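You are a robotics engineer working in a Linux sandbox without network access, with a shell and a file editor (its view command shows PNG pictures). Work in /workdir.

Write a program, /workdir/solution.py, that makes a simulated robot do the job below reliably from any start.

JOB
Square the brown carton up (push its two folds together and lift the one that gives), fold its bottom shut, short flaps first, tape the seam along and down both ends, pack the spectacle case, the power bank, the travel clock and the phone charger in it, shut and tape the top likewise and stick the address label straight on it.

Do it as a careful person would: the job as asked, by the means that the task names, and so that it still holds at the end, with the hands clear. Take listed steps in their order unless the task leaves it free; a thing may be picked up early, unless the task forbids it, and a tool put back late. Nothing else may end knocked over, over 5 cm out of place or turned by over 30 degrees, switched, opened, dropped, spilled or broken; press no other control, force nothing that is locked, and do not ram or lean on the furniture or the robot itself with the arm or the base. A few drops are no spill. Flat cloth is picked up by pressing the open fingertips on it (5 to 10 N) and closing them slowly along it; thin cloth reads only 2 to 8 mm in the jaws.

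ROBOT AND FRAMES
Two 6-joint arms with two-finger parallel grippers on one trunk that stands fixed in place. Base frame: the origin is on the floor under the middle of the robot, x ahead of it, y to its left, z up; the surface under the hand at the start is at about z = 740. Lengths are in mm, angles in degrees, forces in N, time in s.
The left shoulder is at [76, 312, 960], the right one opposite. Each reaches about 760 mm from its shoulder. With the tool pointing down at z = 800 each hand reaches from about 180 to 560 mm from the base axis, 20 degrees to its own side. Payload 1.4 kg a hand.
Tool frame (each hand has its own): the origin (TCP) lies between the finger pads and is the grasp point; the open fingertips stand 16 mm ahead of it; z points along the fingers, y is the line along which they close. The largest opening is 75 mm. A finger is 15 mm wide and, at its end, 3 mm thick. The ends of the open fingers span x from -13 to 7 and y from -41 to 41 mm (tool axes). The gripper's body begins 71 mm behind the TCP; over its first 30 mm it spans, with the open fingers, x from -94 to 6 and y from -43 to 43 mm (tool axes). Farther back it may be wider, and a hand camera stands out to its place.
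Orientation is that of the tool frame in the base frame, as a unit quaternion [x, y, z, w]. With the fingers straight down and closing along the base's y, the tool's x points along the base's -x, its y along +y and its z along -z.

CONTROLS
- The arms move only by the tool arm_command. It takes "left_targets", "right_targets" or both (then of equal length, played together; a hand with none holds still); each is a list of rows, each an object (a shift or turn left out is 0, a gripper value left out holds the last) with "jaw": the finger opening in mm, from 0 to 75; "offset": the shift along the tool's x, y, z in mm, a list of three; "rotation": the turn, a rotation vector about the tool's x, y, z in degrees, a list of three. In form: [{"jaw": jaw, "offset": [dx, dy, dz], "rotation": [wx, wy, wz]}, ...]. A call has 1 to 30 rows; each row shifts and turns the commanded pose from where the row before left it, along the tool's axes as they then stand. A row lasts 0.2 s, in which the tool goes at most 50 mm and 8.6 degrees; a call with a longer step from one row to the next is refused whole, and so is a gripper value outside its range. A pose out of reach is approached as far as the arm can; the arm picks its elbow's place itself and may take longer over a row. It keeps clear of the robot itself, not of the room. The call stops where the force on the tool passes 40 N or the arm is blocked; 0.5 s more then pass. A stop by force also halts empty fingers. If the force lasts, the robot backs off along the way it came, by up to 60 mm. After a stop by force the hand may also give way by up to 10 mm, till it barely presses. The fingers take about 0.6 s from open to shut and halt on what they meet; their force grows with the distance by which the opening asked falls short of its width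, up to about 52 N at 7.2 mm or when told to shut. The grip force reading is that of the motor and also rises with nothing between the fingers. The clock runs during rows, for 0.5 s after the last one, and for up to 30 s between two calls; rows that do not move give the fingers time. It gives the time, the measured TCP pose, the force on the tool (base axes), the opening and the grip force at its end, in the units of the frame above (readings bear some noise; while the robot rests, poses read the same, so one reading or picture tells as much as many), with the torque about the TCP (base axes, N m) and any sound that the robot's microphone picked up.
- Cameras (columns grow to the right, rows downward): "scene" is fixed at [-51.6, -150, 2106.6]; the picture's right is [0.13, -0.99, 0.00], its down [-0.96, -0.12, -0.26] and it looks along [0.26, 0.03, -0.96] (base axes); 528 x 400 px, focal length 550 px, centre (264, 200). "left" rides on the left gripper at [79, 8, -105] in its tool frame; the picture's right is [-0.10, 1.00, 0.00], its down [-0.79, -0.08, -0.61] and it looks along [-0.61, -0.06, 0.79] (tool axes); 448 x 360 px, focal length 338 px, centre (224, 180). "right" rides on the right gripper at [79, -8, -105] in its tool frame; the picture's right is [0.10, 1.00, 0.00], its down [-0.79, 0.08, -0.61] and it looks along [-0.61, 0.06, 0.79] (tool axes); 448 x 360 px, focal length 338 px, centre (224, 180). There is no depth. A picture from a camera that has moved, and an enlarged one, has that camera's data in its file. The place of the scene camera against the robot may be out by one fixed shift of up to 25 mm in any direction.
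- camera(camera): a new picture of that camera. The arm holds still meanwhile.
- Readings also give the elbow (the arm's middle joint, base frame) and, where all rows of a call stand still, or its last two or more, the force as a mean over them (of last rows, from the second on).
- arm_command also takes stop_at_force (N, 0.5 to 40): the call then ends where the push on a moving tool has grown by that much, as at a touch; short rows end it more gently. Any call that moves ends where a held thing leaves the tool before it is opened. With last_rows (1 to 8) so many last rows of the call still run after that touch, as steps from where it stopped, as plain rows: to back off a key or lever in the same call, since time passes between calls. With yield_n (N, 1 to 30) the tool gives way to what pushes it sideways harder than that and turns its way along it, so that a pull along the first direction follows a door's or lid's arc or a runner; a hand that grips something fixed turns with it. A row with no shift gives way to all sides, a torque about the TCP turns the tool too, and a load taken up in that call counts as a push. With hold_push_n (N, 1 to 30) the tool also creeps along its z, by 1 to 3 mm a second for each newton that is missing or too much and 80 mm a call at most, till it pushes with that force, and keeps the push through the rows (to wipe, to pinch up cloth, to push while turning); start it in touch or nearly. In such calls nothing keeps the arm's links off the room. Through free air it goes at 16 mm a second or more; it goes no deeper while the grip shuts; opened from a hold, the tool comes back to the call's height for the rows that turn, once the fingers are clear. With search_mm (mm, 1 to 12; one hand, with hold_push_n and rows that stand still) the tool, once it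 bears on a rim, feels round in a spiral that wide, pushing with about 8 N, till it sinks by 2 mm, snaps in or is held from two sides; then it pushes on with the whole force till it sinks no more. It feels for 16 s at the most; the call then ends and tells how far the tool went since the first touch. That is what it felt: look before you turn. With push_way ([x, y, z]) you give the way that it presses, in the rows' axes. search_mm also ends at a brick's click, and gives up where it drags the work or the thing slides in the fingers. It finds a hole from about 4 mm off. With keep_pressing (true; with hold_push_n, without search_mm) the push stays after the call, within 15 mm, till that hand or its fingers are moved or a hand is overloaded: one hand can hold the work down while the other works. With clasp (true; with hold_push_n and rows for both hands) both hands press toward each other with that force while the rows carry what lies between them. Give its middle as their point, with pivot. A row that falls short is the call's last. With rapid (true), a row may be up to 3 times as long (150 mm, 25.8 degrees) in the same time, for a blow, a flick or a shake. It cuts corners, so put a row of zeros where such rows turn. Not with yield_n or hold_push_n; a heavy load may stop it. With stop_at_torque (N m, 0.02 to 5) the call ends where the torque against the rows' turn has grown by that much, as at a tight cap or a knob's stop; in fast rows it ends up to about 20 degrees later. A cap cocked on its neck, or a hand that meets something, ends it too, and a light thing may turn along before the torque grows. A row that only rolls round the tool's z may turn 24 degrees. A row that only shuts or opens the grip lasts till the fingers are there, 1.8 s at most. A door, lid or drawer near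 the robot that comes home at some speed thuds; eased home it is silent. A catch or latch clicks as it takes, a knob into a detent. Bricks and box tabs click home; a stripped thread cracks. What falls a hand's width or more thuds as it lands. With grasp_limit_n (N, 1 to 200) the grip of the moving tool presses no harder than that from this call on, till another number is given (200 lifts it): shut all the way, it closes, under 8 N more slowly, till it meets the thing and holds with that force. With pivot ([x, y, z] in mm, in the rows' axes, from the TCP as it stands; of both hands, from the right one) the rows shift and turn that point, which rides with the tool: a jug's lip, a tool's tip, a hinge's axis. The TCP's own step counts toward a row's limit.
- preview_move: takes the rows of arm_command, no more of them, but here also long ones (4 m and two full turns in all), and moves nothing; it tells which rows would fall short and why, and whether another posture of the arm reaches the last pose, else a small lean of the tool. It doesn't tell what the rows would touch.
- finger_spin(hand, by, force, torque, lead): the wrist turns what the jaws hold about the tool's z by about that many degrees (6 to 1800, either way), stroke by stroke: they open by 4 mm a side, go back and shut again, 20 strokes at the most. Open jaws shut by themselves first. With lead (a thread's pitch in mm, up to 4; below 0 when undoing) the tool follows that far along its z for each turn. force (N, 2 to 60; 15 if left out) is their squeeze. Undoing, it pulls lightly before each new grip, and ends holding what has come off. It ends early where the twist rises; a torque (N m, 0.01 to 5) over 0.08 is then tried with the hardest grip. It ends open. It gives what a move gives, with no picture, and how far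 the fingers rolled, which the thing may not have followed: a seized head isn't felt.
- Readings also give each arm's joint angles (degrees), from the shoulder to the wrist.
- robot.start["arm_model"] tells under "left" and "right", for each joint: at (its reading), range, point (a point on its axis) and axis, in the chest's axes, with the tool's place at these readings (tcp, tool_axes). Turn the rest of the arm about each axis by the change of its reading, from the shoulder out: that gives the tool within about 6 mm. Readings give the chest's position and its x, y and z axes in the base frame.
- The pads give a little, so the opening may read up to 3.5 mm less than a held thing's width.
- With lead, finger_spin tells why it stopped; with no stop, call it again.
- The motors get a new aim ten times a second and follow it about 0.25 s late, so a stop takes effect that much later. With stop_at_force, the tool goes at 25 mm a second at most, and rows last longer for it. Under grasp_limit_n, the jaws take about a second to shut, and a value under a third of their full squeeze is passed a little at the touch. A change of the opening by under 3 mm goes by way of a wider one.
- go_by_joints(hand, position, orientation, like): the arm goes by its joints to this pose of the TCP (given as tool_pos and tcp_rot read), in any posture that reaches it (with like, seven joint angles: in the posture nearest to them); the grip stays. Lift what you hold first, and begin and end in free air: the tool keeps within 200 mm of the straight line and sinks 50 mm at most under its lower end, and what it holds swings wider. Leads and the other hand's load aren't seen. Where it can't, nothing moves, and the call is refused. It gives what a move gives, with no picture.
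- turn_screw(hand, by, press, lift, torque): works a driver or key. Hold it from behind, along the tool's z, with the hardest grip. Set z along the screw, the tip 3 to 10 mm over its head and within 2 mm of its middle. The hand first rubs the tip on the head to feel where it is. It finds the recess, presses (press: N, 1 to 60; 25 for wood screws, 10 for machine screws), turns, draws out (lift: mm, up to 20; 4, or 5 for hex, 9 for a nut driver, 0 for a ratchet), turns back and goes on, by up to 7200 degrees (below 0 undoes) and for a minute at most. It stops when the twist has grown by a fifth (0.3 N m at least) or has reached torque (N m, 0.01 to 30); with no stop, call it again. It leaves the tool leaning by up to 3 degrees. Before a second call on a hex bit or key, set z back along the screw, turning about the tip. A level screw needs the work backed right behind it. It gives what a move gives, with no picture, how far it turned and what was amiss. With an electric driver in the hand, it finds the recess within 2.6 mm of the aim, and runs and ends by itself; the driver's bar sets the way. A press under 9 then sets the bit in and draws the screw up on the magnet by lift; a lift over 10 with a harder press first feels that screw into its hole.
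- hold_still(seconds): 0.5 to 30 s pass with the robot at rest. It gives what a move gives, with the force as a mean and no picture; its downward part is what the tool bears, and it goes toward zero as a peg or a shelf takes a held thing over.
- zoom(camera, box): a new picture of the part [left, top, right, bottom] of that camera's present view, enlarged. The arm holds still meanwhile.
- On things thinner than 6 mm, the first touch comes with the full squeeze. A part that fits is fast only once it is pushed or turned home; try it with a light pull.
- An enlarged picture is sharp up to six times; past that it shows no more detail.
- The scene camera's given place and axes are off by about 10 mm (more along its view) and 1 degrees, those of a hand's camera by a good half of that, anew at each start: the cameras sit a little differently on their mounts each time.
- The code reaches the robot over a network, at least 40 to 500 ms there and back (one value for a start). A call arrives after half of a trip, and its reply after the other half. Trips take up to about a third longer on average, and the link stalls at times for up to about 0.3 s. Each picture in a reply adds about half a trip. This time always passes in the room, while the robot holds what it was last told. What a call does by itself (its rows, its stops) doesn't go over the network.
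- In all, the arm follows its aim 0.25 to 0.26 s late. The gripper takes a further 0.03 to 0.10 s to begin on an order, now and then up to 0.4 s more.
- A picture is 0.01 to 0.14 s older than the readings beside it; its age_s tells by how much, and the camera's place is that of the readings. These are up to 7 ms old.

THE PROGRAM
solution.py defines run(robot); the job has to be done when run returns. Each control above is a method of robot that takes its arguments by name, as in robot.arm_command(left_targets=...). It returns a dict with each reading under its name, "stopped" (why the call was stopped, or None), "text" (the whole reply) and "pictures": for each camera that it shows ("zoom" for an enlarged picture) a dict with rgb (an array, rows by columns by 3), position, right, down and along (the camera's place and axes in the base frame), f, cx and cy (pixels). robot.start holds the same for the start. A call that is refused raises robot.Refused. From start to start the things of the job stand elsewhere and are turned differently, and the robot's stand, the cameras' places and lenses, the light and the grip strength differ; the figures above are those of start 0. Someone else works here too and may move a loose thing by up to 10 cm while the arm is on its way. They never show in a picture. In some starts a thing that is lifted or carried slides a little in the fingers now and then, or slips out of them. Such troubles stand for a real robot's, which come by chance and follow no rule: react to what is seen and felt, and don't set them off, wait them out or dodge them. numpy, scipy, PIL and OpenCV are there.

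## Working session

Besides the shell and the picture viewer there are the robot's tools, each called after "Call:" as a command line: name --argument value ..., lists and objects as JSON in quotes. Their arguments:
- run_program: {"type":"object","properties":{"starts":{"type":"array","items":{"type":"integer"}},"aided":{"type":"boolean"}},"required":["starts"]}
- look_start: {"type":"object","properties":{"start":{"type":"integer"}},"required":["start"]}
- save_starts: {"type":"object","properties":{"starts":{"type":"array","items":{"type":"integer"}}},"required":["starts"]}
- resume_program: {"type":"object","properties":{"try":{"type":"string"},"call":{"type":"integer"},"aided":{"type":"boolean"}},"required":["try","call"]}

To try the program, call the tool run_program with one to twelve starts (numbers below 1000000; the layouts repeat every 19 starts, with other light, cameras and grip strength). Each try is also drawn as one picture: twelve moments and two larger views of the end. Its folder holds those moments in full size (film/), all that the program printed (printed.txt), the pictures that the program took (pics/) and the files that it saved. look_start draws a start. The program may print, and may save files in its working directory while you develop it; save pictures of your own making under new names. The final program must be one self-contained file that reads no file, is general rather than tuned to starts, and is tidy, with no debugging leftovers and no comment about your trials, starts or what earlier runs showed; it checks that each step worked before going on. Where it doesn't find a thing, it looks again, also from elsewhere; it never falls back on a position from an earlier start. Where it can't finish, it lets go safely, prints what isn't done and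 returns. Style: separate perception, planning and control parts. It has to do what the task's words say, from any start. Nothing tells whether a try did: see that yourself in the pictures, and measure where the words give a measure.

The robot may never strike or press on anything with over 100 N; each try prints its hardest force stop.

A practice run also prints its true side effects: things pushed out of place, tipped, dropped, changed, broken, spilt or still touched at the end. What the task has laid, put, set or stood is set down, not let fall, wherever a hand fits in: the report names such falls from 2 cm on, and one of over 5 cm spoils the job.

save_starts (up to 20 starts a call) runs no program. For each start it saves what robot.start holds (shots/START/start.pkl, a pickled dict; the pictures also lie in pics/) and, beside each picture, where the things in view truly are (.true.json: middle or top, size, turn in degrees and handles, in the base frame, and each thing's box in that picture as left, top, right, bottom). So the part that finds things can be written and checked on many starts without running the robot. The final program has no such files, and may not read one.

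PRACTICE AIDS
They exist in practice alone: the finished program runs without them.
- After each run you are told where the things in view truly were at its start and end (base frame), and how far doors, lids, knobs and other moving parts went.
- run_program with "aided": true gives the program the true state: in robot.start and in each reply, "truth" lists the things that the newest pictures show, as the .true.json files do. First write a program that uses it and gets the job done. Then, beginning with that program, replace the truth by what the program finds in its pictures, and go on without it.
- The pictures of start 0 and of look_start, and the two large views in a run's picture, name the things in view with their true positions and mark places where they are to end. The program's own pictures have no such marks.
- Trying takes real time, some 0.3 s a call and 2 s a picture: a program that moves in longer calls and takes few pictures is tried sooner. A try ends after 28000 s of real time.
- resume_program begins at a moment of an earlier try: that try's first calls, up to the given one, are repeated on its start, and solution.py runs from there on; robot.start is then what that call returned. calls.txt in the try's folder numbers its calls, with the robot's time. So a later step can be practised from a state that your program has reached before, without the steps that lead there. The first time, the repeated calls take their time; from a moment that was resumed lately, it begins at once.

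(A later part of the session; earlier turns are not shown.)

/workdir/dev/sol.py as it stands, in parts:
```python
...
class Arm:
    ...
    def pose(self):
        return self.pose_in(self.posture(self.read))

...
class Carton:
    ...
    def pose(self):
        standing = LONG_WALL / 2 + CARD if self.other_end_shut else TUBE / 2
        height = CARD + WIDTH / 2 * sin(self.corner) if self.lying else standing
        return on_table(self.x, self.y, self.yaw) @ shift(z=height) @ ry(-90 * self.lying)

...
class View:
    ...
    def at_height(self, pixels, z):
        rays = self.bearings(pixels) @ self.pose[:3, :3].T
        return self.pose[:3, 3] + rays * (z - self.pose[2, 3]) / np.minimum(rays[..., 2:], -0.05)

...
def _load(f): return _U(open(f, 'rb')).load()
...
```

Call:
run_program --starts '[2,3,8,10,15,16,17,18]' --aided true

```text
start 2: the program ran to its end; ended at 1639 s after 700 calls; force stops 0; side effects: none; picture: runs/105_start2/film.png
truly, at the start (base frame, mm): brown carton middle [340.0, -145.0, 742.0], turned -90.0 degrees; spectacle case middle [317.0, 196.0, 757.0], turned -174.0 degrees; brown carton inside top [295.0, -145.0, 818.0], turned -90.0 degrees; power bank middle [221.0, 102.0, 751.0], turned -84.0 degrees; travel clock middle [412.0, 9.0, 753.0], turned -96.0 degrees; phone charger middle [345.0, 87.0, 754.0], turned 76.0 degrees; address label middle [510.0, 120.0, 815.0], turned -90.0 degrees; brown carton left bottom flap middle [255.0, -110.0, 748.0], turned to 0.0 degrees (shut 90.0, open 0.0); brown carton left wall middle [340.0, -110.0, 748.0], turned to 2.0 degrees (shut 90.0, open 0.0); brown carton front bottom flap middle [251.0, -145.0, 742.0], turned to 0.0 degrees (shut 90.0, open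 0.0); label feeder middle [536.0, 120.0, 777.0], turned -90.0 degrees; brown carton back bottom flap middle [251.0, -295.0, 751.0], turned to 0.0 degrees (shut 90.0, open 0.0); brown carton left top flap middle [425.0, -110.0, 748.0], turned to 0.0 degrees (shut 90.0, open 0.0); brown carton back wall middle [340.0, -295.0, 751.0], turned to 178.0 degrees (shut 90.0, open 0.0); brown carton front top flap middle [429.0, -145.0, 742.0], turned to 0.0 degrees (shut 90.0, open 0.0); brown carton right bottom flap middle [255.0, -330.0, 744.0], turned to -0.0 degrees (shut 90.0, open 0.0)
truly, at the end (base frame, mm): brown carton middle [475.0, -116.0, 792.0], turned -88.0 degrees; address label middle [367.0, -108.0, 845.0], turned -178.0 degrees; brown carton right top flap middle [400.0, -192.0, 839.0], turned to 89.9 degrees (shut 90.0, open 0.0); brown carton right wall middle [402.0, -230.0, 792.0], turned to 89.7 degrees (shut 90.0, open 0.0); brown carton back top flap middle [360.0, -120.0, 843.0], turned to 90.2 degrees (shut 90.0, open 0.0); red tape gun middle [389.0, -548.0, 769.0], turned 9.0 degrees; brown carton back wall middle [322.0, -121.0, 792.0], turned to 90.3 degrees (shut 90.0, open 0.0); brown carton front top flap middle [437.0, -117.0, 843.0], turned to 90.2 degrees (shut 90.0, open 0.0); carton leaflet middle [569.0, -210.0, 883.0], turned -90.0 degrees; brown carton left top flap middle [397.0, -45.0, 839.0], turned to 89.9 degrees (shut 90.0, open 0.0); label feeder middle [536.0, 120.0, 777.0], turned -90.0 degrees
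truly, parts that move: brown carton left bottom flap turns from 90 (shut) to 0 (open) degrees: 0 at the start, 0 to 156.2 on the way, 89.7 at the end; brown carton left wall turns from 90 (shut) to 0 (open) degrees: 2 at the start, 2 to 135 on the way, 89.7 at the end; brown carton front bottom flap turns from 90 (shut) to 0 (open) degrees: 0 at the start, 0 to 90.7 on the way, 90 at the end; brown carton back bottom flap turns from 90 (shut) to 0 (open) degrees: 0 at the start, 0 to 90.6 on the way, 90 at the end; brown carton left top flap turns from 90 (shut) to 0 (open) degrees: 0 at the start, 0 to 138.6 on the way, 89.9 at the end; brown carton back wall turns from 90 (shut) to 0 (open) degrees: 178 at the start, 45 to 178 on the way, 90.3 at the end; brown carton front top flap turns from 90 (shut) to 0 (open) degrees: 0 at the start, -0.7 to 90.3 on the way, 90.2 at the end; brown carton right bottom flap turns from 90 (shut) to 0 (open) degrees: -0 at the start, -0 to 157.1 on the way, 89.7 at the end
1@47 2@72 3@103 4@122 5@151 6@164 7@195 8@213 9@277 10@288 11@300 12@346 13@388 14@430 15@469 16@499 17@519 <555 the roller left its way> 18@630 19@645 20@666 21@693 22@698 23@700 real 1411 cpu 209

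start 3: the program ran to its end; ended at 1996 s after 896 calls; force stops 0; side effects: none; picture: runs/105_start3/film.png
truly, at the start (base frame, mm): brown carton middle [485.0, -263.0, 742.0], turned -89.0 degrees; spectacle case middle [427.0, 91.0, 757.0], turned -119.0 degrees; brown carton inside top [440.0, -264.0, 818.0], turned -89.0 degrees; power bank middle [577.0, 191.0, 751.0], turned 172.0 degrees; travel clock middle [466.0, -63.0, 753.0], turned 156.0 degrees; phone charger middle [557.0, 1.0, 754.0], turned -57.0 degrees; address label middle [683.0, 41.0, 815.0], turned -95.0 degrees; brown carton left bottom flap middle [399.0, -229.0, 748.0], turned to 0.0 degrees (shut 90.0, open 0.0); brown carton front bottom flap middle [396.0, -265.0, 742.0], turned to 0.0 degrees (shut 90.0, open 0.0); brown carton left wall middle [484.0, -228.0, 748.0], turned to 2.0 degrees (shut 90.0, open 0.0); brown carton back bottom flap middle [398.0, -415.0, 751.0], turned to 0.0 degrees (shut 90.0, open 0.0); brown carton left top flap middle [569.0, -227.0, 748.0], turned to 0.0 degrees (shut 90.0, open 0.0); brown carton back wall middle [487.0, -413.0, 751.0], turned to 178.0 degrees (shut 90.0, open 0.0); brown carton front top flap middle [574.0, -262.0, 742.0], turned to 0.0 degrees (shut 90.0, open 0.0); brown carton back top flap middle [576.0, -412.0, 751.0], turned to 0.0 degrees (shut 90.0, open 0.0); carton leaflet middle [705.0, -270.0, 883.0], turned -92.0 degrees
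truly, at the end (base frame, mm): brown carton middle [495.0, -122.0, 792.0], turned -88.0 degrees; address label middle [391.0, -119.0, 845.0], turned -179.0 degrees; brown carton right top flap middle [420.0, -198.0, 839.0], turned to 89.9 degrees (shut 90.0, open 0.0); brown carton right wall middle [421.0, -236.0, 792.0], turned to 89.9 degrees (shut 90.0, open 0.0); brown carton back top flap middle [379.0, -125.0, 843.0], turned to 90.2 degrees (shut 90.0, open 0.0); brown carton back wall middle [341.0, -127.0, 792.0], turned to 90.1 degrees (shut 90.0, open 0.0); brown carton front top flap middle [457.0, -123.0, 843.0], turned to 90.1 degrees (shut 90.0, open 0.0); brown carton left top flap middle [415.0, -51.0, 839.0], turned to 89.9 degrees (shut 90.0, open 0.0); red tape gun middle [533.0, -639.0, 769.0], turned 31.0 degrees
truly, parts that move: brown carton left bottom flap turns from 90 (shut) to 0 (open) degrees: 0 at the start, 0 to 156.6 on the way, 89.7 at the end; brown carton front bottom flap turns from 90 (shut) to 0 (open) degrees: 0 at the start, 0 to 90.8 on the way, 90 at the end; brown carton left wall turns from 90 (shut) to 0 (open) degrees: 2 at the start, 2 to 135 on the way, 89.9 at the end; brown carton back bottom flap turns from 90 (shut) to 0 (open) degrees: 0 at the start, 0 to 90.8 on the way, 90 at the end; brown carton left top flap turns from 90 (shut) to 0 (open) degrees: 0 at the start, 0 to 138.6 on the way, 89.9 at the end; brown carton back wall turns from 90 (shut) to 0 (open) degrees: 178 at the start, 45 to 178 on the way, 90.1 at the end; brown carton front top flap turns from 90 (shut) to 0 (open) degrees: 0 at the start, -2 to 90.3 on the way, 90.1 at the end; brown carton back top flap turns from 90 (shut) to 0 (open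) degrees: 0 at the start, -0.4 to 90.3 on the way, 90.2 at the end
1@50 2@75 3@155 4@172 5@202 6@215 7@244 8@262 <322 the tape did not run on> <370 the roller left its way> 9@447 10@458 11@470 12@544 13@590 14@635 15@677 16@706 17@726 18@783 <793 the left camera has no place to look from> 19@846 20@865 21@889 22@894 23@896 real 1620 cpu 202

start 8: the program ran to its end; ended at 1453 s after 655 calls; force stops 0; side effects: none; picture: runs/105_start8/film.png
truly, at the start (base frame, mm): spectacle case middle [257.0, 113.0, 757.0], turned -76.0 degrees; brown carton inside top [295.0, -145.0, 818.0], turned -90.0 degrees; power bank middle [233.0, 20.0, 751.0], turned 99.0 degrees; travel clock middle [477.0, 247.0, 753.0], turned -108.0 degrees; phone charger middle [394.0, 265.0, 754.0], turned -91.0 degrees; address label middle [510.0, 120.0, 815.0], turned -90.0 degrees; brown carton left wall middle [340.0, -110.0, 748.0], turned to 2.0 degrees (shut 90.0, open 0.0); brown carton left bottom flap middle [255.0, -110.0, 748.0], turned to 0.0 degrees (shut 90.0, open 0.0); brown carton front bottom flap middle [251.0, -145.0, 742.0], turned to 0.0 degrees (shut 90.0, open 0.0); brown carton left top flap middle [425.0, -110.0, 748.0], turned to 0.0 degrees (shut 90.0, open 0.0); brown carton front top flap middle [429.0, -145.0, 742.0], turned to 0.0 degrees (shut 90.0, open 0.0); brown carton back wall middle [340.0, -295.0, 751.0], turned to 178.0 degrees (shut 90.0, open 0.0); brown carton back bottom flap middle [251.0, -295.0, 751.0], turned to 0.0 degrees (shut 90.0, open 0.0); carton leaflet middle [569.0, -210.0, 883.0], turned -90.0 degrees; brown carton back top flap middle [429.0, -295.0, 751.0], turned to 0.0 degrees (shut 90.0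, open 0.0); brown carton right wall middle [340.0, -330.0, 744.0], turned to 2.0 degrees (shut 90.0, open 0.0)
truly, at the end (base frame, mm): brown carton middle [479.0, -124.0, 792.0], turned -89.0 degrees; address label middle [373.0, -115.0, 845.0], turned 180.0 degrees; brown carton right top flap middle [403.0, -199.0, 839.0], turned to 90.0 degrees (shut 90.0, open 0.0); brown carton right wall middle [404.0, -237.0, 792.0], turned to 89.7 degrees (shut 90.0, open 0.0); red tape gun middle [379.0, -543.0, 769.0], turned 5.0 degrees; brown carton back top flap middle [364.0, -126.0, 843.0], turned to 90.3 degrees (shut 90.0, open 0.0); brown carton back wall middle [325.0, -126.0, 792.0], turned to 90.3 degrees (shut 90.0, open 0.0); brown carton front top flap middle [441.0, -124.0, 843.0], turned to 90.2 degrees (shut 90.0, open 0.0); carton leaflet middle [569.0, -210.0, 883.0], turned -90.0 degrees; brown carton left top flap middle [401.0, -51.0, 839.0], turned to 90.0 degrees (shut 90.0, open 0.0); label feeder middle [536.0, 120.0, 777.0], turned -90.0 degrees
truly, parts that move: brown carton left wall turns from 90 (shut) to 0 (open) degrees: 2 at the start, 2 to 135 on the way, 89.7 at the end; brown carton left bottom flap turns from 90 (shut) to 0 (open) degrees: 0 at the start, 0 to 157 on the way, 89.7 at the end; brown carton front bottom flap turns from 90 (shut) to 0 (open) degrees: 0 at the start, -0.1 to 90.6 on the way, 90 at the end; brown carton left top flap turns from 90 (shut) to 0 (open) degrees: 0 at the start, 0 to 138.6 on the way, 90 at the end; brown carton front top flap turns from 90 (shut) to 0 (open) degrees: 0 at the start, -1.5 to 90.3 on the way, 90.2 at the end; brown carton back wall turns from 90 (shut) to 0 (open) degrees: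 178 at the start, 45 to 178 on the way, 90.3 at the end; brown carton back bottom flap turns from 90 (shut) to 0 (open) degrees: 0 at the start, 0 to 90.5 on the way, 90 at the end; brown carton back top flap turns from 90 (shut) to 0 (open) degrees: 0 at the start, -0.8 to 90.3 on the way, 90.3 at the end
1@49 2@74 3@107 4@125 5@154 6@167 7@198 8@217 9@285 10@296 11@308 12@346 13@389 14@440 15@481 16@510 17@530 18@589 19@604 20@625 21@648 22@653 23@655 real 1252 cpu 217

start 10: the program ran to its end; ended at 1528 s after 669 calls; force stops 0; side effects: none; picture: runs/105_start10/film.png
truly, at the start (base frame, mm): brown carton middle [300.0, -230.0, 742.0], turned -88.0 degrees; spectacle case middle [283.0, 146.0, 757.0], turned 116.0 degrees; brown carton inside top [255.0, -232.0, 818.0], turned -88.0 degrees; power bank middle [271.0, -17.0, 751.0], turned -13.0 degrees; travel clock middle [429.0, -52.0, 753.0], turned -176.0 degrees; phone charger middle [440.0, 164.0, 754.0], turned -82.0 degrees; address label middle [521.0, 60.0, 815.0], turned -94.0 degrees; brown carton back top flap middle [394.0, -377.0, 751.0], turned to 0.0 degrees (shut 90.0, open 0.0); brown carton back wall middle [306.0, -380.0, 751.0], turned to 178.0 degrees (shut 90.0, open 0.0); carton leaflet middle [564.0, -310.0, 883.0], turned -91.0 degrees; brown carton front top flap middle [388.0, -227.0, 742.0], turned to 0.0 degrees (shut 90.0, open 0.0); brown carton left top flap middle [383.0, -192.0, 748.0], turned to 0.0 degrees (shut 90.0, open 0.0); brown carton left wall middle [298.0, -195.0, 748.0], turned to 2.0 degrees (shut 90.0, open 0.0); brown carton back bottom flap middle [217.0, -384.0, 751.0], turned to 0.0 degrees (shut 90.0, open 0.0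); brown carton front bottom flap middle [211.0, -234.0, 742.0], turned to 0.0 degrees (shut 90.0, open 0.0); brown carton left bottom flap middle [213.0, -199.0, 748.0], turned to 0.0 degrees (shut 90.0, open 0.0)
truly, at the end (base frame, mm): brown carton middle [475.0, -122.0, 792.0], turned -89.0 degrees; address label middle [366.0, -107.0, 845.0], turned -180.0 degrees; brown carton right top flap middle [398.0, -197.0, 839.0], turned to 90.0 degrees (shut 90.0, open 0.0); brown carton right wall middle [399.0, -235.0, 792.0], turned to 89.7 degrees (shut 90.0, open 0.0); brown carton back top flap middle [359.0, -124.0, 843.0], turned to 90.3 degrees (shut 90.0, open 0.0); brown carton back wall middle [321.0, -124.0, 792.0], turned to 90.3 degrees (shut 90.0, open 0.0); carton leaflet middle [568.0, -311.0, 883.0], turned -89.0 degrees; brown carton front top flap middle [436.0, -123.0, 843.0], turned to 90.2 degrees (shut 90.0, open 0.0); brown carton left top flap middle [397.0, -50.0, 839.0], turned to 90.0 degrees (shut 90.0, open 0.0); red tape gun middle [444.0, -665.0, 769.0], turned -9.0 degrees
truly, parts that move: brown carton back top flap turns from 90 (shut) to 0 (open) degrees: 0 at the start, -0.4 to 90.3 on the way, 90.3 at the end; brown carton back wall turns from 90 (shut) to 0 (open) degrees: 178 at the start, 45 to 178 on the way, 90.3 at the end; brown carton front top flap turns from 90 (shut) to 0 (open) degrees: 0 at the start, -2.8 to 90.3 on the way, 90.2 at the end; brown carton left top flap turns from 90 (shut) to 0 (open) degrees: 0 at the start, 0 to 138.7 on the way, 90 at the end; brown carton left wall turns from 90 (shut) to 0 (open) degrees: 2 at the start, 2 to 135.1 on the way, 89.7 at the end; brown carton back bottom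 flap turns from 90 (shut) to 0 (open) degrees: 0 at the start, 0 to 90.6 on the way, 90 at the end; brown carton front bottom flap turns from 90 (shut) to 0 (open) degrees: 0 at the start, -0.3 to 90.6 on the way, 90 at the end; brown carton left bottom flap turns from 90 (shut) to 0 (open) degrees: 0 at the start, 0 to 157.3 on the way, 89.7 at the end
1@50 2@75 3@112 4@131 5@161 6@173 7@203 8@222 9@292 10@303 11@315 12@362 13@407 14@450 15@493 16@523 17@542 18@602 19@617 20@638 21@662 22@667 23@669 real 1204 cpu 166

start 15: the program ran to its end; ended at 187 s after 145 calls; force stops 0; side effects: none; picture: runs/105_start15/film.png
truly, at the start (base frame, mm): brown carton middle [340.0, -245.0, 742.0], turned -90.0 degrees; spectacle case middle [285.0, 133.0, 757.0], turned -29.0 degrees; brown carton inside top [295.0, -245.0, 818.0], turned -90.0 degrees; power bank middle [253.0, -72.0, 751.0], turned -87.0 degrees; travel clock middle [400.0, -81.0, 753.0], turned 34.0 degrees; phone charger middle [400.0, 153.0, 754.0], turned 34.0 degrees; address label middle [510.0, 20.0, 815.0], turned -90.0 degrees; brown carton back wall middle [340.0, -395.0, 751.0], turned to 178.0 degrees (shut 90.0, open 0.0); brown carton back bottom flap middle [251.0, -395.0, 751.0], turned to 0.0 degrees (shut 90.0, open 0.0); brown carton front bottom flap middle [251.0, -245.0, 742.0], turned to 0.0 degrees (shut 90.0, open 0.0); brown carton left bottom flap middle [255.0, -210.0, 748.0], turned to 0.0 degrees (shut 90.0, open 0.0); brown carton left wall middle [340.0, -210.0, 748.0], turned to 2.0 degrees (shut 90.0, open 0.0); brown carton back top flap middle [429.0, -395.0, 751.0], turned to 0.0 degrees (shut 90.0, open 0.0); brown carton front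 top flap middle [429.0, -245.0, 742.0], turned to 0.0 degrees (shut 90.0, open 0.0); brown carton left top flap middle [425.0, -210.0, 748.0], turned to 0.0 degrees (shut 90.0, open 0.0); carton leaflet middle [568.0, -310.0, 883.0], turned -90.0 degrees
truly, at the end (base frame, mm): brown carton middle [340.0, -245.0, 742.0], turned -90.0 degrees; spectacle case middle [285.0, 133.0, 757.0], turned -29.0 degrees; brown carton inside top [295.0, -245.0, 818.0], turned -90.0 degrees; power bank middle [386.0, 248.0, 751.0], turned -90.0 degrees; travel clock middle [508.0, 192.0, 753.0], turned 46.0 degrees; phone charger middle [400.0, 153.0, 754.0], turned 34.0 degrees; address label middle [510.0, 20.0, 815.0], turned -90.0 degrees; brown carton left bottom flap middle [255.0, -210.0, 748.0], turned to 0.0 degrees (shut 90.0, open 0.0); brown carton left wall middle [340.0, -210.0, 748.0], turned to 2.0 degrees (shut 90.0, open 0.0); brown carton front bottom flap middle [251.0, -245.0, 742.0], turned to 0.0 degrees (shut 90.0, open 0.0); brown carton back bottom flap middle [251.0, -395.0, 751.0], turned to 0.0 degrees (shut 90.0, open 0.0); brown carton right wall middle [340.0, -430.0, 744.0], turned to 2.0 degrees (shut 90.0, open 0.0); brown carton back wall middle [340.0, -395.0, 751.0], turned to 178.0 degrees (shut 90.0, open 0.0); brown carton left top flap middle [425.0, -210.0, 748.0], turned to 0.0 degrees (shut 90.0, open 0.0); red tape gun middle [378.0, -643.0, 769.0], turned 5.0 degrees; brown carton right top flap middle [425.0, -430.0, 744.0], turned to -0.0 degrees (shut 90.0, open 0.0)
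truly, parts that move: brown carton back wall turns from 90 (shut) to 0 (open) degrees: 178 at the start, 178 to 178 on the way, 178 at the end; brown carton back bottom flap turns from 90 (shut) to 0 (open) degrees: 0 at the start, 0 to 0 on the way, 0 at the end; brown carton front bottom flap turns from 90 (shut) to 0 (open) degrees: 0 at the start, 0 to 0 on the way, 0 at the end; brown carton left bottom flap turns from 90 (shut) to 0 (open) degrees: 0 at the start, 0 to 0 on the way, 0 at the end; brown carton left wall turns from 90 (shut) to 0 (open) degrees: 2 at the start, 2 to 2 on the way, 2 at the end; brown carton back top flap turns from 90 (shut) to 0 (open) degrees: 0 at the start, 0 to 0 on the way, 0 at the end; brown carton front top flap turns from 90 (shut) to 0 (open) degrees: 0 at the start, 0 to 0 on the way, 0 at the end; brown carton left top flap turns from 90 (shut) to 0 (open) degrees: 0 at the start, 0 to 0 on the way, 0 at the end
1@48 2@97 3@135 <135 the right arm cannot take the pose that is needed [from: ] [> <140 the right arm cannot take the pose that is needed [from: ] [> <145 the right arm cannot take the pose that is needed [from: r0J> FAIL 3 laying the tape gun ready 145 Setback('the right arm cannot take the pose that is needed [from: r0J4=84] [to: r0s8: things=-18]')
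real 156 cpu 36

start 16: the program ran to its end; ended at 189 s after 101 calls; force stops 0; side effects: none; picture: runs/105_start16/film.png
truly, at the start (base frame, mm): spectacle case middle [288.0, 232.0, 757.0], turned 174.0 degrees; brown carton inside top [295.0, -195.0, 818.0], turned -90.0 degrees; power bank middle [216.0, 51.0, 751.0], turned 1.0 degrees; travel clock middle [511.0, 181.0, 753.0], turned -37.0 degrees; phone charger middle [401.0, 166.0, 754.0], turned -56.0 degrees; address label middle [510.0, 70.0, 815.0], turned -90.0 degrees; brown carton left wall middle [340.0, -160.0, 748.0], turned to 2.0 degrees (shut 90.0, open 0.0); brown carton left bottom flap middle [255.0, -160.0, 748.0], turned to 0.0 degrees (shut 90.0, open 0.0); brown carton front bottom flap middle [251.0, -195.0, 742.0], turned to 0.0 degrees (shut 90.0, open 0.0); brown carton left top flap middle [425.0, -160.0, 748.0], turned to 0.0 degrees (shut 90.0, open 0.0); brown carton front top flap middle [429.0, -195.0, 742.0], turned to 0.0 degrees (shut 90.0, open 0.0); brown carton back wall middle [340.0, -345.0, 751.0], turned to 178.0 degrees (shut 90.0, open 0.0); brown carton back bottom flap middle [251.0, -345.0, 751.0], turned to 0.0 degrees (shut 90.0, open 0.0); carton leaflet middle [568.0, -260.0, 883.0], turned -90.0 degrees; brown carton back top flap middle [429.0, -345.0, 751.0], turned to 0.0 degrees (shut 90.0, open 0.0); label feeder middle [536.0, 70.0, 777.0], turned -90.0 degrees
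truly, at the end (base frame, mm): brown carton middle [340.0, -195.0, 742.0], turned -90.0 degrees; spectacle case middle [288.0, 232.0, 757.0], turned 174.0 degrees; brown carton inside top [295.0, -195.0, 818.0], turned -90.0 degrees; power bank middle [216.0, 51.0, 751.0], turned 1.0 degrees; travel clock middle [511.0, 181.0, 753.0], turned -37.0 degrees; phone charger middle [401.0, 166.0, 754.0], turned -56.0 degrees; address label middle [510.0, 70.0, 815.0], turned -90.0 degrees; brown carton left bottom flap middle [255.0, -160.0, 748.0], turned to 0.0 degrees (shut 90.0, open 0.0); brown carton left wall middle [340.0, -160.0, 748.0], turned to 2.0 degrees (shut 90.0, open 0.0); brown carton front bottom flap middle [251.0, -195.0, 742.0], turned to 0.0 degrees (shut 90.0, open 0.0); brown carton back bottom flap middle [251.0, -345.0, 751.0], turned to 0.0 degrees (shut 90.0, open 0.0); brown carton back wall middle [340.0, -345.0, 751.0], turned to 178.0 degrees (shut 90.0, open 0.0); brown carton left top flap middle [425.0, -160.0, 748.0], turned to 0.0 degrees (shut 90.0, open 0.0); brown carton back top flap middle [429.0, -345.0, 751.0], turned to 0.0 degrees (shut 90.0, open 0.0); label feeder middle [536.0, 70.0, 777.0], turned -90.0 degrees; brown carton front top flap middle [429.0, -195.0, 742.0], turned to 0.0 degrees (shut 90.0, open 0.0)
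truly, parts that move: brown carton left wall turns from 90 (shut) to 0 (open) degrees: 2 at the start, 2 to 2 on the way, 2 at the end; brown carton left bottom flap turns from 90 (shut) to 0 (open) degrees: 0 at the start, 0 to 0 on the way, 0 at the end; brown carton front bottom flap turns from 90 (shut) to 0 (open) degrees: 0 at the start, 0 to 0 on the way, 0 at the end; brown carton left top flap turns from 90 (shut) to 0 (open) degrees: 0 at the start, 0 to 0 on the way, 0 at the end; brown carton front top flap turns from 90 (shut) to 0 (open) degrees: 0 at the start, 0 to 0 on the way, 0 at the end; brown carton back wall turns from 90 (shut) to 0 (open) degrees: 178 at the start, 178 to 178 on the way, 178 at the end; brown carton back bottom flap turns from 90 (shut) to 0 (open) degrees: 0 at the start, 0 to 0 on the way, 0 at the end; brown carton back top flap turns from 90 (shut) to 0 (open) degrees: 0 at the start, 0 to 0 on the way, 0 at the end
1@50 2@75 <76 the power bank is out of the left arm's reach> <87 an arm fell short of its way> <101 an arm fell short of its way> FAIL 2 making room 101 Setback('an arm fell short of its way')
real 136 cpu 30

start 17: the program ran to its end; ended at 652 s after 286 calls; force stops 3, the hardest at 40 N; side effects: none; picture: runs/105_start17/film.png
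truly, at the start (base frame, mm): spectacle case middle [544.0, 212.0, 757.0], turned 34.0 degrees; brown carton inside top [394.0, -200.0, 818.0], turned -98.0 degrees; power bank middle [349.0, -17.0, 751.0], turned -18.0 degrees; travel clock middle [403.0, 223.0, 753.0], turned 112.0 degrees; phone charger middle [455.0, 21.0, 754.0], turned -12.0 degrees; address label middle [550.0, 33.0, 815.0], turned -80.0 degrees; brown carton left bottom flap middle [358.0, -160.0, 748.0], turned to 0.0 degrees (shut 90.0, open 0.0); brown carton front bottom flap middle [350.0, -194.0, 742.0], turned to 0.0 degrees (shut 90.0, open 0.0); brown carton left wall middle [443.0, -171.0, 748.0], turned to 2.0 degrees (shut 90.0, open 0.0); brown carton back bottom flap middle [330.0, -343.0, 751.0], turned to 0.0 degrees (shut 90.0, open 0.0); brown carton back wall middle [418.0, -355.0, 751.0], turned to 178.0 degrees (shut 90.0, open 0.0); brown carton right bottom flap middle [329.0, -378.0, 744.0], turned to -0.0 degrees (shut 90.0, open 0.0); brown carton left top flap middle [527.0, -183.0, 748.0], turned to 0.0 degrees (shut 90.0, open 0.0); brown carton front top flap middle [526.0, -218.0, 742.0], turned to 0.0 degrees (shut 90.0, open 0.0); brown carton right wall middle [414.0, -390.0, 744.0], turned to 2.0 degrees (shut 90.0, open 0.0); brown carton back top flap middle [506.0, -366.0, 751.0], turned to 0.0 degrees (shut 90.0, open 0.0)
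truly, at the end (base frame, mm): brown carton middle [333.0, -136.0, 866.0], turned -93.0 degrees; power bank middle [303.0, 189.0, 751.0], turned 1.0 degrees; phone charger middle [455.0, 21.0, 754.0], turned -12.0 degrees; address label middle [550.0, 33.0, 815.0], turned -80.0 degrees; red tape gun middle [470.0, -655.0, 769.0], turned 40.0 degrees; brown carton left bottom flap middle [415.0, -64.0, 910.0], turned to 94.1 degrees (shut 90.0, open 0.0); brown carton front bottom flap middle [363.0, -138.0, 940.0], turned to 53.2 degrees (shut 90.0, open 0.0); brown carton left wall middle [416.0, -26.0, 866.0], turned to 91.6 degrees (shut 90.0, open 0.0); brown carton back bottom flap middle [456.0, -138.0, 940.0], turned to 53.1 degrees (shut 90.0, open 0.0); brown carton left top flap middle [416.0, -27.0, 782.0], turned to 1.3 degrees (shut 90.0, open 0.0); brown carton right bottom flap middle [405.0, -211.0, 910.0], turned to 94.8 degrees (shut 90.0, open 0.0); brown carton back wall middle [486.0, -140.0, 866.0], turned to 88.4 degrees (shut 90.0, open 0.0); brown carton right wall middle [404.0, -250.0, 866.0], turned to 91.6 degrees (shut 90.0, open 0.0); brown carton right top flap middle [404.0, -250.0, 782.0], turned to -0.0 degrees (shut 90.0, open 0.0); brown carton front top flap middle [334.0, -136.0, 778.0], turned to 1.3 degrees (shut 90.0, open 0.0); label feeder middle [576.0, 38.0, 777.0], turned -80.0 degrees
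truly, parts that move: brown carton left bottom flap turns from 90 (shut) to 0 (open) degrees: 0 at the start, 0 to 155.7 on the way, 94.1 at the end; brown carton front bottom flap turns from 90 (shut) to 0 (open) degrees: 0 at the start, 0 to 90.6 on the way, 53.2 at the end; brown carton left wall turns from 90 (shut) to 0 (open) degrees: 2 at the start, 2 to 135.1 on the way, 91.6 at the end; brown carton back bottom flap turns from 90 (shut) to 0 (open) degrees: 0 at the start, 0 to 90.5 on the way, 53.1 at the end; brown carton back wall turns from 90 (shut) to 0 (open) degrees: 178 at the start, 45 to 178 on the way, 88.4 at the end; brown carton right bottom flap turns from 90 (shut) to 0 (open) degrees: -0 at the start, -0 to 156.8 on the way, 94.8 at the end; brown carton left top flap turns from 90 (shut) to 0 (open) degrees: 0 at the start, 0 to 1.4 on the way, 1.3 at the end; brown carton front top flap turns from 90 (shut) to 0 (open) degrees: 0 at the start, 0 to 3.5 on the way, 1.3 at the end
1@49 2@75 3@96 4@115 <116 stopped in row 2 (right hand): the force on the tool passed > <121 stopped in row 3 (right hand): the force on the tool passed > 5@159 6@171 7@201 8@220 <239 stopped in row 2 (right hand): the held thing left the tool;> <240 stopped in row 1 (right hand): the held thing left the tool;> <286 the tape gun could not be gripped> FAIL 8 taping the bottom 286 Setback('the tape gun could not be gripped')
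real 415 cpu 68

start 18: the program ran to its end; ended at 714 s after 314 calls; force stops 0; side effects: lost gun is still touched; picture: runs/105_start18/film.png
truly, at the start (base frame, mm): brown carton middle [291.0, -139.0, 742.0], turned -80.0 degrees; spectacle case middle [268.0, 314.0, 757.0], turned 154.0 degrees; brown carton inside top [247.0, -147.0, 818.0], turned -80.0 degrees; power bank middle [264.0, 95.0, 751.0], turned -160.0 degrees; travel clock middle [389.0, 119.0, 753.0], turned -149.0 degrees; phone charger middle [381.0, 346.0, 754.0], turned -49.0 degrees; address label middle [535.0, 215.0, 815.0], turned -94.0 degrees; brown carton left wall middle [286.0, -104.0, 748.0], turned to 2.0 degrees (shut 90.0, open 0.0); brown carton left bottom flap middle [202.0, -119.0, 748.0], turned to 0.0 degrees (shut 90.0, open 0.0); brown carton left top flap middle [369.0, -90.0, 748.0], turned to 0.0 degrees (shut 90.0, open 0.0); brown carton front bottom flap middle [204.0, -154.0, 742.0], turned to 0.0 degrees (shut 90.0, open 0.0); brown carton front top flap middle [379.0, -124.0, 742.0], turned to 0.0 degrees (shut 90.0, open 0.0); label feeder middle [560.0, 213.0, 777.0], turned -94.0 degrees; brown carton back wall middle [316.0, -287.0, 751.0], turned to 178.0 degrees (shut 90.0, open 0.0); brown carton back bottom flap middle [229.0, -302.0, 751.0], turned to 0.0 degrees (shut 90.0, open 0.0); carton leaflet middle [559.0, -191.0, 883.0], turned -91.0 degrees
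truly, at the end (base frame, mm): brown carton middle [319.0, -126.0, 866.0], turned -89.0 degrees; brown carton inside top [396.0, -125.0, 911.0], turned -89.0 degrees; power bank middle [423.0, 184.0, 751.0], turned 164.0 degrees; travel clock middle [330.0, 194.0, 753.0], turned -90.0 degrees; phone charger middle [381.0, 346.0, 754.0], turned -49.0 degrees; address label middle [535.0, 215.0, 815.0], turned -94.0 degrees; brown carton front bottom flap middle [357.0, -125.0, 917.0], turned to 90.7 degrees (shut 90.0, open 0.0); red tape gun middle [402.0, 138.0, 928.0], turned -90.0 degrees; brown carton right bottom flap middle [397.0, -199.0, 909.0], turned to 96.2 degrees (shut 90.0, open 0.0); brown carton back bottom flap middle [435.0, -124.0, 917.0], turned to 90.5 degrees (shut 90.0, open 0.0); brown carton left bottom flap middle [395.0, -51.0, 909.0], turned to 96.1 degrees (shut 90.0, open 0.0); brown carton right wall middle [398.0, -237.0, 866.0], turned to 90.0 degrees (shut 90.0, open 0.0); brown carton back wall middle [473.0, -124.0, 866.0], turned to 90.0 degrees (shut 90.0, open 0.0); brown carton left wall middle [395.0, -13.0, 866.0], turned to 90.0 degrees (shut 90.0, open 0.0); label feeder middle [560.0, 213.0, 777.0], turned -94.0 degrees; brown carton front top flap middle [319.0, -126.0, 778.0], turned to 0.1 degrees (shut 90.0, open 0.0)
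truly, parts that move: brown carton left wall turns from 90 (shut) to 0 (open) degrees: 2 at the start, 2 to 135 on the way, 90 at the end; brown carton left bottom flap turns from 90 (shut) to 0 (open) degrees: 0 at the start, 0 to 156.9 on the way, 96.1 at the end; brown carton left top flap turns from 90 (shut) to 0 (open) degrees: 0 at the start, 0 to 0 on the way, -0 at the end; brown carton front bottom flap turns from 90 (shut) to 0 (open) degrees: 0 at the start, 0 to 90.8 on the way, 90.7 at the end; brown carton front top flap turns from 90 (shut) to 0 (open) degrees: 0 at the start, -2.8 to 0.9 on the way, 0.1 at the end; brown carton back wall turns from 90 (shut) to 0 (open) degrees: 178 at the start, 45 to 178 on the way, 90 at the end; brown carton back bottom flap turns from 90 (shut) to 0 (open) degrees: 0 at the start, -4.9 to 90.7 on the way, 90.5 at the end; brown carton right bottom flap turns from 90 (shut) to 0 (open) degrees: -0 at the start, -0 to 159 on the way, 96.2 at the end
1@48 2@73 3@119 4@135 5@164 6@188 7@219 8@237 <306 an arm fell short of its way> <312 an arm fell short of its way> <314 an arm fell short of its way> FAIL 8 taping the bottom 314 Setback('an arm fell short of its way')
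real 531 cpu 113
```

```bash
cd /workdir; echo == 15; dev/g 105 15 'table|station|gun|SETBACK|cal' 220; echo == 16; dev/g 105 16 '' 220 | tail -22
```

```text
== 15
# 47 cal 4142 0.26 [545.5 -242.6 882.1] [166.7 182. 2. ] [-9.4 0. 3.5] {name=carton leaflet centre=[568.0, -310.0, 883.0] size=[420.0, 145.0, 287.0] yaw=-90.0 tilt=0 foot_top_z=[740.0, 1027.0] n=47}
# 72 table [[150. -680.]] [[560. 300.]]
# 72 spot tape gun 0.1 284,202/-89 err -93.9,844.9/-94.3
# 96 spot tape gun 0.8 379,-640/4 err 0.6,3.3/-0.7
# 96 station (388, -144, 1.5) -158
# 135 gun shift {tilt=-11.4 roll=-15.1 last_roll=2.4 x=116.5 y=68.1 turned=14.0} 84.6 r4J6=119 r4s31: things=-9 pen15.4
# 135 SETBACK the right arm cannot take the pose that is needed [from: ] [to: r0s8: things=-17] | ready_gun:2277 shift_gun:2256 pick_up:1964 hover:1862
# 140 gun shift {tilt=2.2 roll=-14.5 last_roll=-1.8 x=122.7 y=82.6 turned=20.5} 78.3 r4s31: things=-8 pen12.3
# 140 SETBACK the right arm cannot take the pose that is needed [from: ] [to: r0s8: things=-17] | ready_gun:2277 shift_gun:2256 pick_up:1964 hover:1862
# 145 gun shift {tilt=19.0 roll=-13.6 last_roll=-7.8 x=118.0 y=87.0 turned=22.9} 90.5 r0s8: things=-9 pen14.7
# 145 SETBACK the right arm cannot take the pose that is needed [from: r0J4=84] [to: r0s8: things=-18] | ready_gun:2277 shift_gun:2256 pick_up:1964 hover:1862
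== 16
# 74 spot tape gun 0.9 374,-598/4 err -3.6,-4.7/-1.3
# 74 spot spectacle case 0.9 278,227/84 err -9.9,-5.0/0.4
# 74 spot power bank 0.9 207,46/-89 err -8.9,-4.6/0.4
# 74 spot travel clock 0.8 503,176/-38 err -8.4,-4.8/-1.2
# 74 spot address label 0.8 502,65/1 err -8.2,-4.6/0.8
# 74 spot phone charger 0.9 384,159/33 err -17.4,-7.0/-1.0
# 74 station ((394.75722531296924), -122, 1.5) -122
# 76 shift plan power bank [136.7 136.8]
# 76 SETBACK the power bank is out of the left arm's reach | make_room:2104 move_item:1956 carry:1948 pick_up:1962
# 81 carton 0.92 333,-277/0.3 c1.9 f[0 0 0 0] err [-7.8 -7.4 -0.3] | carton 340,-195,742 y-90 t0
# 82 shift plan power bank [136.7 136.8]
83 arm l[209,33,847] w75 carton 340,-195,742 y-90 t0 !! left hand out of reach, approached as far as the arm can: row 14 (row 14: the arm would meet the robot's body; short by 12.0 mm and 7.0 degrees)
# 85 spot power bank 1.2 208,44/-89 err -7.6,-6.8/-0.1
86 arm l[209,32,828] w75 carton 340,-195,742 y-90 t0 !! left hand out of reach, approached as far as the arm can: row 2 (row 2: the arm would meet the robot's body; short by 13.0 mm and 0.0 degrees)
87 arm l[209,32,828] w75 carton 340,-195,742 y-90 t0 !! left hand out of reach, approached as far as the arm can: row 1 (row 1: the arm would meet the robot's body; short by 24.0 mm and 4.0 degrees)
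# 87 SETBACK an arm fell short of its way | make_room:2104 move_item:1956 carry:1948 pick_up:1964
# 95 carton 0.94 332,-277/0.0 c3.0 f[0 0 0 0] err [-7.6 -7.4 -0.3] | carton 340,-195,742 y-90 t0
# 96 shift plan power bank [124.7 124.8]
# 99 spot power bank 1.1 208,43/-89 err -8.2,-8.0/0.2
100 arm l[210,39,826] w75 carton 340,-195,742 y-90 t0 !! left hand out of reach, approached as far as the arm can: row 1 (row 1: the arm would meet the robot's body; short by 5.0 mm and 0.0 degrees)
101 arm l[211,39,824] w75 carton 340,-195,742 y-90 t0 !! left hand out of reach, approached as far as the arm can: row 1 (row 1: the arm would meet the robot's body; short by 16.0 mm and 0.0 degrees)
# 101 SETBACK an arm fell short of its way | make_room:2104 move_item:1956 carry:1948 pick_up:1964
```

```bash
cd /workdir && sed -n '/^def table_tint/,/^def find_thing/p' src/45_finding.py | head -90
```

```text
def table_tint(views):
    """The colour of the table top in one camera's views: that of the brighter part of what lies at its height."""
    grid = table_grid()[20:45, 30:115]
    seen = np.vstack([tints(sampled(view.rgb, view.pixels(grid)))[view.shows(grid)] for view in views])
    warm = seen[seen[:, 0] - seen[:, 1] > np.percentile(seen[:, 0] - seen[:, 1], 20)]
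    return np.median(warm[warm[:, 2] > np.percentile(warm[:, 2], 75)], axis=0)


def patches_with(mask, seeds):
    """Those patches of a mask that hold some of the seed pixels."""
    count, labels = cv2.connectedComponents(mask.astype(np.uint8))
    return mask & (np.bincount(labels[seeds], minlength=count) > 12)[labels]


def filled(mask):
    """The mask with each of its patches made convex."""
    solid = np.zeros(mask.shape, np.uint8)
    for contour in cv2.findContours(mask.astype(np.uint8), cv2.RETR_EXTERNAL, cv2.CHAIN_APPROX_SIMPLE)[0]:
        cv2.fillConvexPoly(solid, cv2.convexHull(contour), 1)
    return solid > 0


class Silhouette:
    """The part of a view that has certain colours, with points along its edge, their normals and which are sharp."""

    COARSE = 4

    def __init__(self, view, colours, behind=()):
        self.view = view
        self.hidden = view.hidden | grown(view.covered(behind), 4)
        mask = view.coloured(colours) & ~self.hidden
        if colours[0] in TINGED:
            mask = patches_with(mask | view.coloured(TINGED[colours[0]]) & ~self.hidden, mask)
        mask = ~grown(~grown(~grown(~mask, 1), 3), 2)
        self.mask = mask if 'card' in colours else filled(mask)
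        votes = (2.0 * self.mask - 1) * ~self.hidden
        self.votes = cv2.resize(votes, None, fx=1 / self.COARSE, fy=1 / self.COARSE, interpolation=cv2.INTER_AREA)
        self.points, self.normals, self.sharp = self._edge(grown(mask, 2) & ~grown(self.hidden, 4))

    def _edge(self, usable):
        usable[:4] = usable[-4:] = usable[:, :4] = usable[:, -4:] = False
        rows, columns = np.nonzero(self.mask & grown(~self.mask, 1) & usable)
        rows, columns = rows[(rows + columns // 2) % 2 == 0], columns[(rows + columns // 2) % 2 == 0]
        slopes = np.gradient(cv2.GaussianBlur(self.mask.astype(np.float32), (0, 0), 2.5))
        normals = -unit(np.column_stack([slopes[1][rows, columns], slopes[0][rows, columns]]))
        points, sharp = np.column_stack([columns, rows]).astype(float), np.zeros(len(rows), bool)
        if len(points):
            steps = np.arange(-3.5, 4, 0.5)
            across = sampled(self.view.rgb.astype(np.float32), points[:, None] + steps[:, None] * normals[:, None])
            change = norm(across[:, 2:] - across[:, :-2], axis=2) ** 4 + 1e-6
            points += normals * (change @ steps[1:-1] / change.sum(axis=1))[:, None]
            sharp = np.abs(np.log((across[:, :4].mean(axis=1) + 4) / (across[:, -4:].mean(axis=1) + 4))).max(axis=1) > 0.09
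        return points, normals, sharp

    def blobs(self, height, area):
        """Where, at a height, the patches lie that are not much smaller or larger than an area."""
        _, _, stats, centres = cv2.connectedComponentsWithStats(self.mask.astype(np.uint8))
        places = self.view.at_height(centres[1:], height)
        sizes = stats[1:, cv2.CC_STAT_AREA] * (self.view.local(places)[:, 2] / self.view.focal) ** 2
        return places[(sizes > 0.25 * area) & (sizes < 2.5 * area), :2]

    def overlap(self, solids):
        """The area of the solids' picture that has the colours, less that which has not."""
        canvas = np.zeros(self.votes.shape, np.uint8)
        for corners in solids:
            pixels = (self.view.pixels(corners) + 0.5) / self.COARSE - 0.5
            cv2.fillConvexPoly(canvas, cv2.convexHull(np.round(16 * pixels).astype(np.int32)), 1, shift=4)
        return self.votes[canvas > 0].sum()

    def offsets(self, solids):
        """How far each edge point lies outside the solids' outline in mm, and whether it faces the same way."""
        offsets, alike = np.full(len(self.points), np.inf), np.zeros(len(self.points), bool)
        for corners in solids:
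            pixels = self.view.pixels(corners)
            hull = pixels[cv2.convexHull(pixels.astype(np.float32), returnPoints=False)[:, 0]]
            normals = unit((np.roll(hull, -1, axis=0) - hull) @ [[0, -1], [1, 0]])
            outside = self.points @ normals.T - (hull * normals).sum(axis=1)
            own = outside.max(axis=1)
            alike = np.where(own < offsets, (normals[outside.argmax(axis=1)] * self.normals).sum(axis=1) > 0.8, alike)
            offsets = np.minimum(offsets, own)
        return offsets * norm(self.view.local(solids[0].mean(axis=0))) / self.view.focal, alike

    def support(self, solids):
        """Counts of the pixels on the solids' outline: those near an edge of the silhouette, and all in view."""
        inside = self.view.covered(solids)
        outline = inside & grown(~inside, 1) & ~grown(self.hidden, 6)
        return (outline & grown(self.mask, 4) & grown(~self.mask, 4)).sum(), outline.sum()

    def tally(self, solids, mask=None):
        """Counts of pixels: coloured and all within the solids' picture, then the same in a band round it."""
```

```bash
cd /workdir && sed -n 1,95p src/20_robot.py; grep -n "def reads_well" -A8 src/*.py; sed -n '/^class TableTop/,/^def /p' src/45_finding.py; sed -n '/^def table_grid/,/^def /p' src/45_finding.py
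```

```text
# ======================================================================================================
# MODEL OF THE ROBOT
# ======================================================================================================

TABLE = 740.0
DOWN = ry(180)                          # tool straight down, closing along the base's y
TIP = vec(2, 0, 16)                     # the end of the shut fingers, in the tool frame
OPEN = 75.0
FLANGE = ry(90) @ shift(44, 0, 166.3)   # from the last joint to the tool
UPPER_ARM, FOREARM, FOREARM_RISE, WRIST_LINK = 264.0, 245.0, 60.0, 74.0
JOINT_RANGE = np.array([[-148, -88, 24, -88, 2, -118], [173, 118, 175, 88, 178, 118]], float)
STIFFNESS = np.radians([80, 80, 80, 10, 10, 10])        # N m for each degree that a joint lags its command
FRICTION = vec(0.3, 0.83, 0.48, 0.35, 0.42, 0.42)       # degrees of lag before a joint moves
FLEX = vec(0.05, 0.05, 0.05, 0.3, 0.3, 0.3)             # degrees for each N m, unseen by the motors
PLAY = vec(0.15, 0.25, 0.12, 0.1, 0.13, 0)              # degrees, taken up on the side of the load
LINK_WEIGHTS = ((1, (0, 0, 132), 12.2), (2, (122, 0, 30), 8.3), (3, (37, 0, 0), 4.5),
                (4, (0, 0, 0), 3.4), (5, (85, 0, 0), 7.4))
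DECK_FRONT = 160.0                      # of the plate on which the arms stand
DECK = Box(shift(DECK_FRONT - 200, 0, 819), vec(200, 455, 36))
ROBOT_BODY = [DECK, Box(shift(0, 0, 1130), vec(48, 48, 280)), Box(shift(10, 0, 1450), vec(100, 150, 110)),
              *[Box(shift(60, y, 905), vec(55, 55, 55)) for y in (300, -300)]]


def link_frames(side, joints):
    """The frames of the six joints and of the tool; side is 1 for the left arm and -1 for the right."""
    q = np.moveaxis(np.asarray(joints, float), -1, 0)
    frames = [shift(60, 300 * side, 960) @ rz(-side * q[0])]
    for step in (shift(20) @ ry(q[1]), shift(z=UPPER_ARM) @ ry(q[2] - 90),
                 shift(FOREARM, 0, FOREARM_RISE) @ ry(q[3]), shift(WRIST_LINK) @ rz(side * (q[4] - 90)),
                 rx(-side * q[5]), FLANGE):
        frames.append(frames[-1] @ step)
    return frames


def joints_for(side, tool):
    """Inverse kinematics. A pose beyond reach comes out with the elbow past its range."""
    hand = shift(-60, -300 * side, -960) @ tool @ inv(FLANGE)
    azimuth = atan2(hand[..., 1, 3], hand[..., 0, 3])
    hand = rz(-azimuth) @ hand
    swing = np.degrees(np.arcsin(np.clip(hand[..., 1, 0], -1, 1)))
    pitch = wrap(atan2(-hand[..., 2, 0], hand[..., 0, 0]) - 60) + 60
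    rolled = rz(-swing) @ ry(-pitch) @ hand
    out = hand[..., 0, 3] - 20 - WRIST_LINK * cos(pitch)
    up = hand[..., 2, 3] + WRIST_LINK * sin(pitch)
    lower = np.hypot(FOREARM, FOREARM_RISE)
    stretch = (out ** 2 + up ** 2 - UPPER_ARM ** 2 - lower ** 2) / (2 * UPPER_ARM * lower)
    bend = np.degrees(np.arccos(np.clip(stretch, -1, 1))) - 60 * np.maximum(stretch - 1, 0)
    shoulder = atan2(out, up) - atan2(lower * sin(bend), UPPER_ARM + lower * cos(bend))
    elbow = bend + atan2(FOREARM_RISE, FOREARM)
    return np.stack([-side * azimuth, shoulder, elbow, pitch - shoulder - elbow + 90, 90 + side * swing,
                     -side * atan2(rolled[..., 2, 1], rolled[..., 1, 1])], axis=-1)


def reads_well(joints):
    """Whether postures keep away from those in which two joints act alike; there the readings go astray."""
    wrist = link_frames(1, joints)[4][..., :2, 3]
    return (norm(wrist - (60, 300), axis=-1) * sin(joints[..., 4]) > 110) & (np.abs(joints[..., 4] - 90) < 65)


def joint_axes(side, frames):
    return np.stack([sign * frame[..., :3, column] for frame, column, sign
                     in zip(frames, (2, 1, 1, 1, 2, 0), (-side, 1, 1, 1, side, -side))], axis=-2)


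def levers(side, frames, point):
    """The torque on each joint for a unit force at a point along each base axis (6 x 3, in m)."""
    arms = [point - frame[..., :3, 3] for frame in frames[:6]]
    return np.cross(joint_axes(side, frames), np.stack(arms, axis=-2)) / 1000


def shift_rates(side, joints):
    """The degrees by which each joint turns to shift the tool by 1 mm along each base axis (6 x 3)."""
    frames = link_frames(side, joints)
    effects = np.hstack([levers(side, frames, frames[-1][:3, 3]), 0.3 * joint_axes(side, frames)])
    return np.degrees(effects @ inv(effects.T @ effects + 0.007 ** 2 * np.eye(6)))[:, :3] / 1000


def gravity_torques(side, joints):
    frames = link_frames(side, joints)
    return sum(-weight * levers(side, frames, frames[link][..., :3, :] @ vec(*centre, 1))[..., 2]
               * (np.arange(6) <= link) for link, centre, weight in LINK_WEIGHTS)


def sag(side, joints, effort=0.0):
    """How far the links lie from the motors' readings, under their weight and the motors' further effort."""
    torques = gravity_torques(side, joints) - effort
    return FLEX * torques + PLAY * np.tanh(torques / 0.05)


def hand_spheres(side, jaw):
    """Spheres (x, y, z, radius) in the tool frame that fill the hand, from the fingertips back."""
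    fingers = [(x, sign * (jaw / 2 + out), z, radius) for x, z, out, radius
               in ((2, 11, 1, 5), (-3, -2, 1, 9), (-6, -18, 2, 13), (-25, -28, 3, 13), (-8, -48, 7, 17),
                   (-42, -49, 6, 18), (-82, -52, 9, 17)) for sign in (-1, 1)]
    body = [(x, y, -69, 17) for x in (-78, -44, -10) for y in (-27, 0, 27)]
src/20_robot.py:54:def reads_well(joints):
src/20_robot.py-55-    """Whether postures keep away from those in which two joints act alike; there the readings go astray."""
src/20_robot.py-56-    wrist = link_frames(1, joints)[4][..., :2, 3]
src/20_robot.py-57-    return (norm(wrist - (60, 300), axis=-1) * sin(joints[..., 4]) > 110) & (np.abs(joints[..., 4] - 90) < 65)
src/20_robot.py-58-
src/20_robot.py-59-
src/20_robot.py-60-def joint_axes(side, frames):
src/20_robot.py-61-    return np.stack([sign * frame[..., :3, column] for frame, column, sign
src/20_robot.py-62-                     in zip(frames, (2, 1, 1, 1, 2, 0), (-side, 1, 1, 1, side, -side))], axis=-2)
class TableTop:
    """Where the table top is, as a convex outline round the places at which it was seen."""

    def __init__(self, views, back):
        grid = table_grid()
        votes = sum((sampled(view.coloured(('table',)).astype(np.float32), view.pixels(grid)) - 0.6)
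                    * view.shows(grid) for view in views)
        seen = grown(~grown(votes <= 0, 3), 3) & (grid[..., 0] < back)
        self.outline = cv2.convexHull(grid[seen][:, :2].astype(np.float32))
        self.back = back

    def room(self, points):
        """How far the outermost of some points is inside the table's edge."""
        return min(cv2.pointPolygonTest(self.outline, (float(x), float(y)), True) for x, y, *_ in points)

    def may_hold(self, spot):
        return self.room([(min(spot[0], self.back - 100), spot[1])]) > -25 and spot[0] < self.back + 150


def table_grid(step=10):
    return np.stack(np.meshgrid(np.arange(100, 800, step), np.arange(-950, 550, step), TABLE, indexing='ij'),
                    axis=-1)[:, :, 0]


def table_tint(views):
```

```bash
cd /workdir && dev/py <<'EOF'
views,leaf=sol._load('runs/105_start15/k_0072_survey.pkl')
import cv2,numpy as np
R=[v.rgb for v in views if v.arm.side<0]
im=np.vstack([np.hstack(R[:3]),np.hstack(R[3:6])])
cv2.imwrite('v/a.png',im[...,::-1])
for v in views:
    if v.arm.side<0: print(v.pose[:3,3].round(), v.at_height(np.array([[224.,180]]),0).round())
EOF
```

```text
Traceback (most recent call last):
  File "/tmp/_s17594.py", line 4, in <module>
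    R=[v.rgb for v in views if v.arm.side<0]
                               ^^^^^
AttributeError: 'list' object has no attribute 'arm'
```

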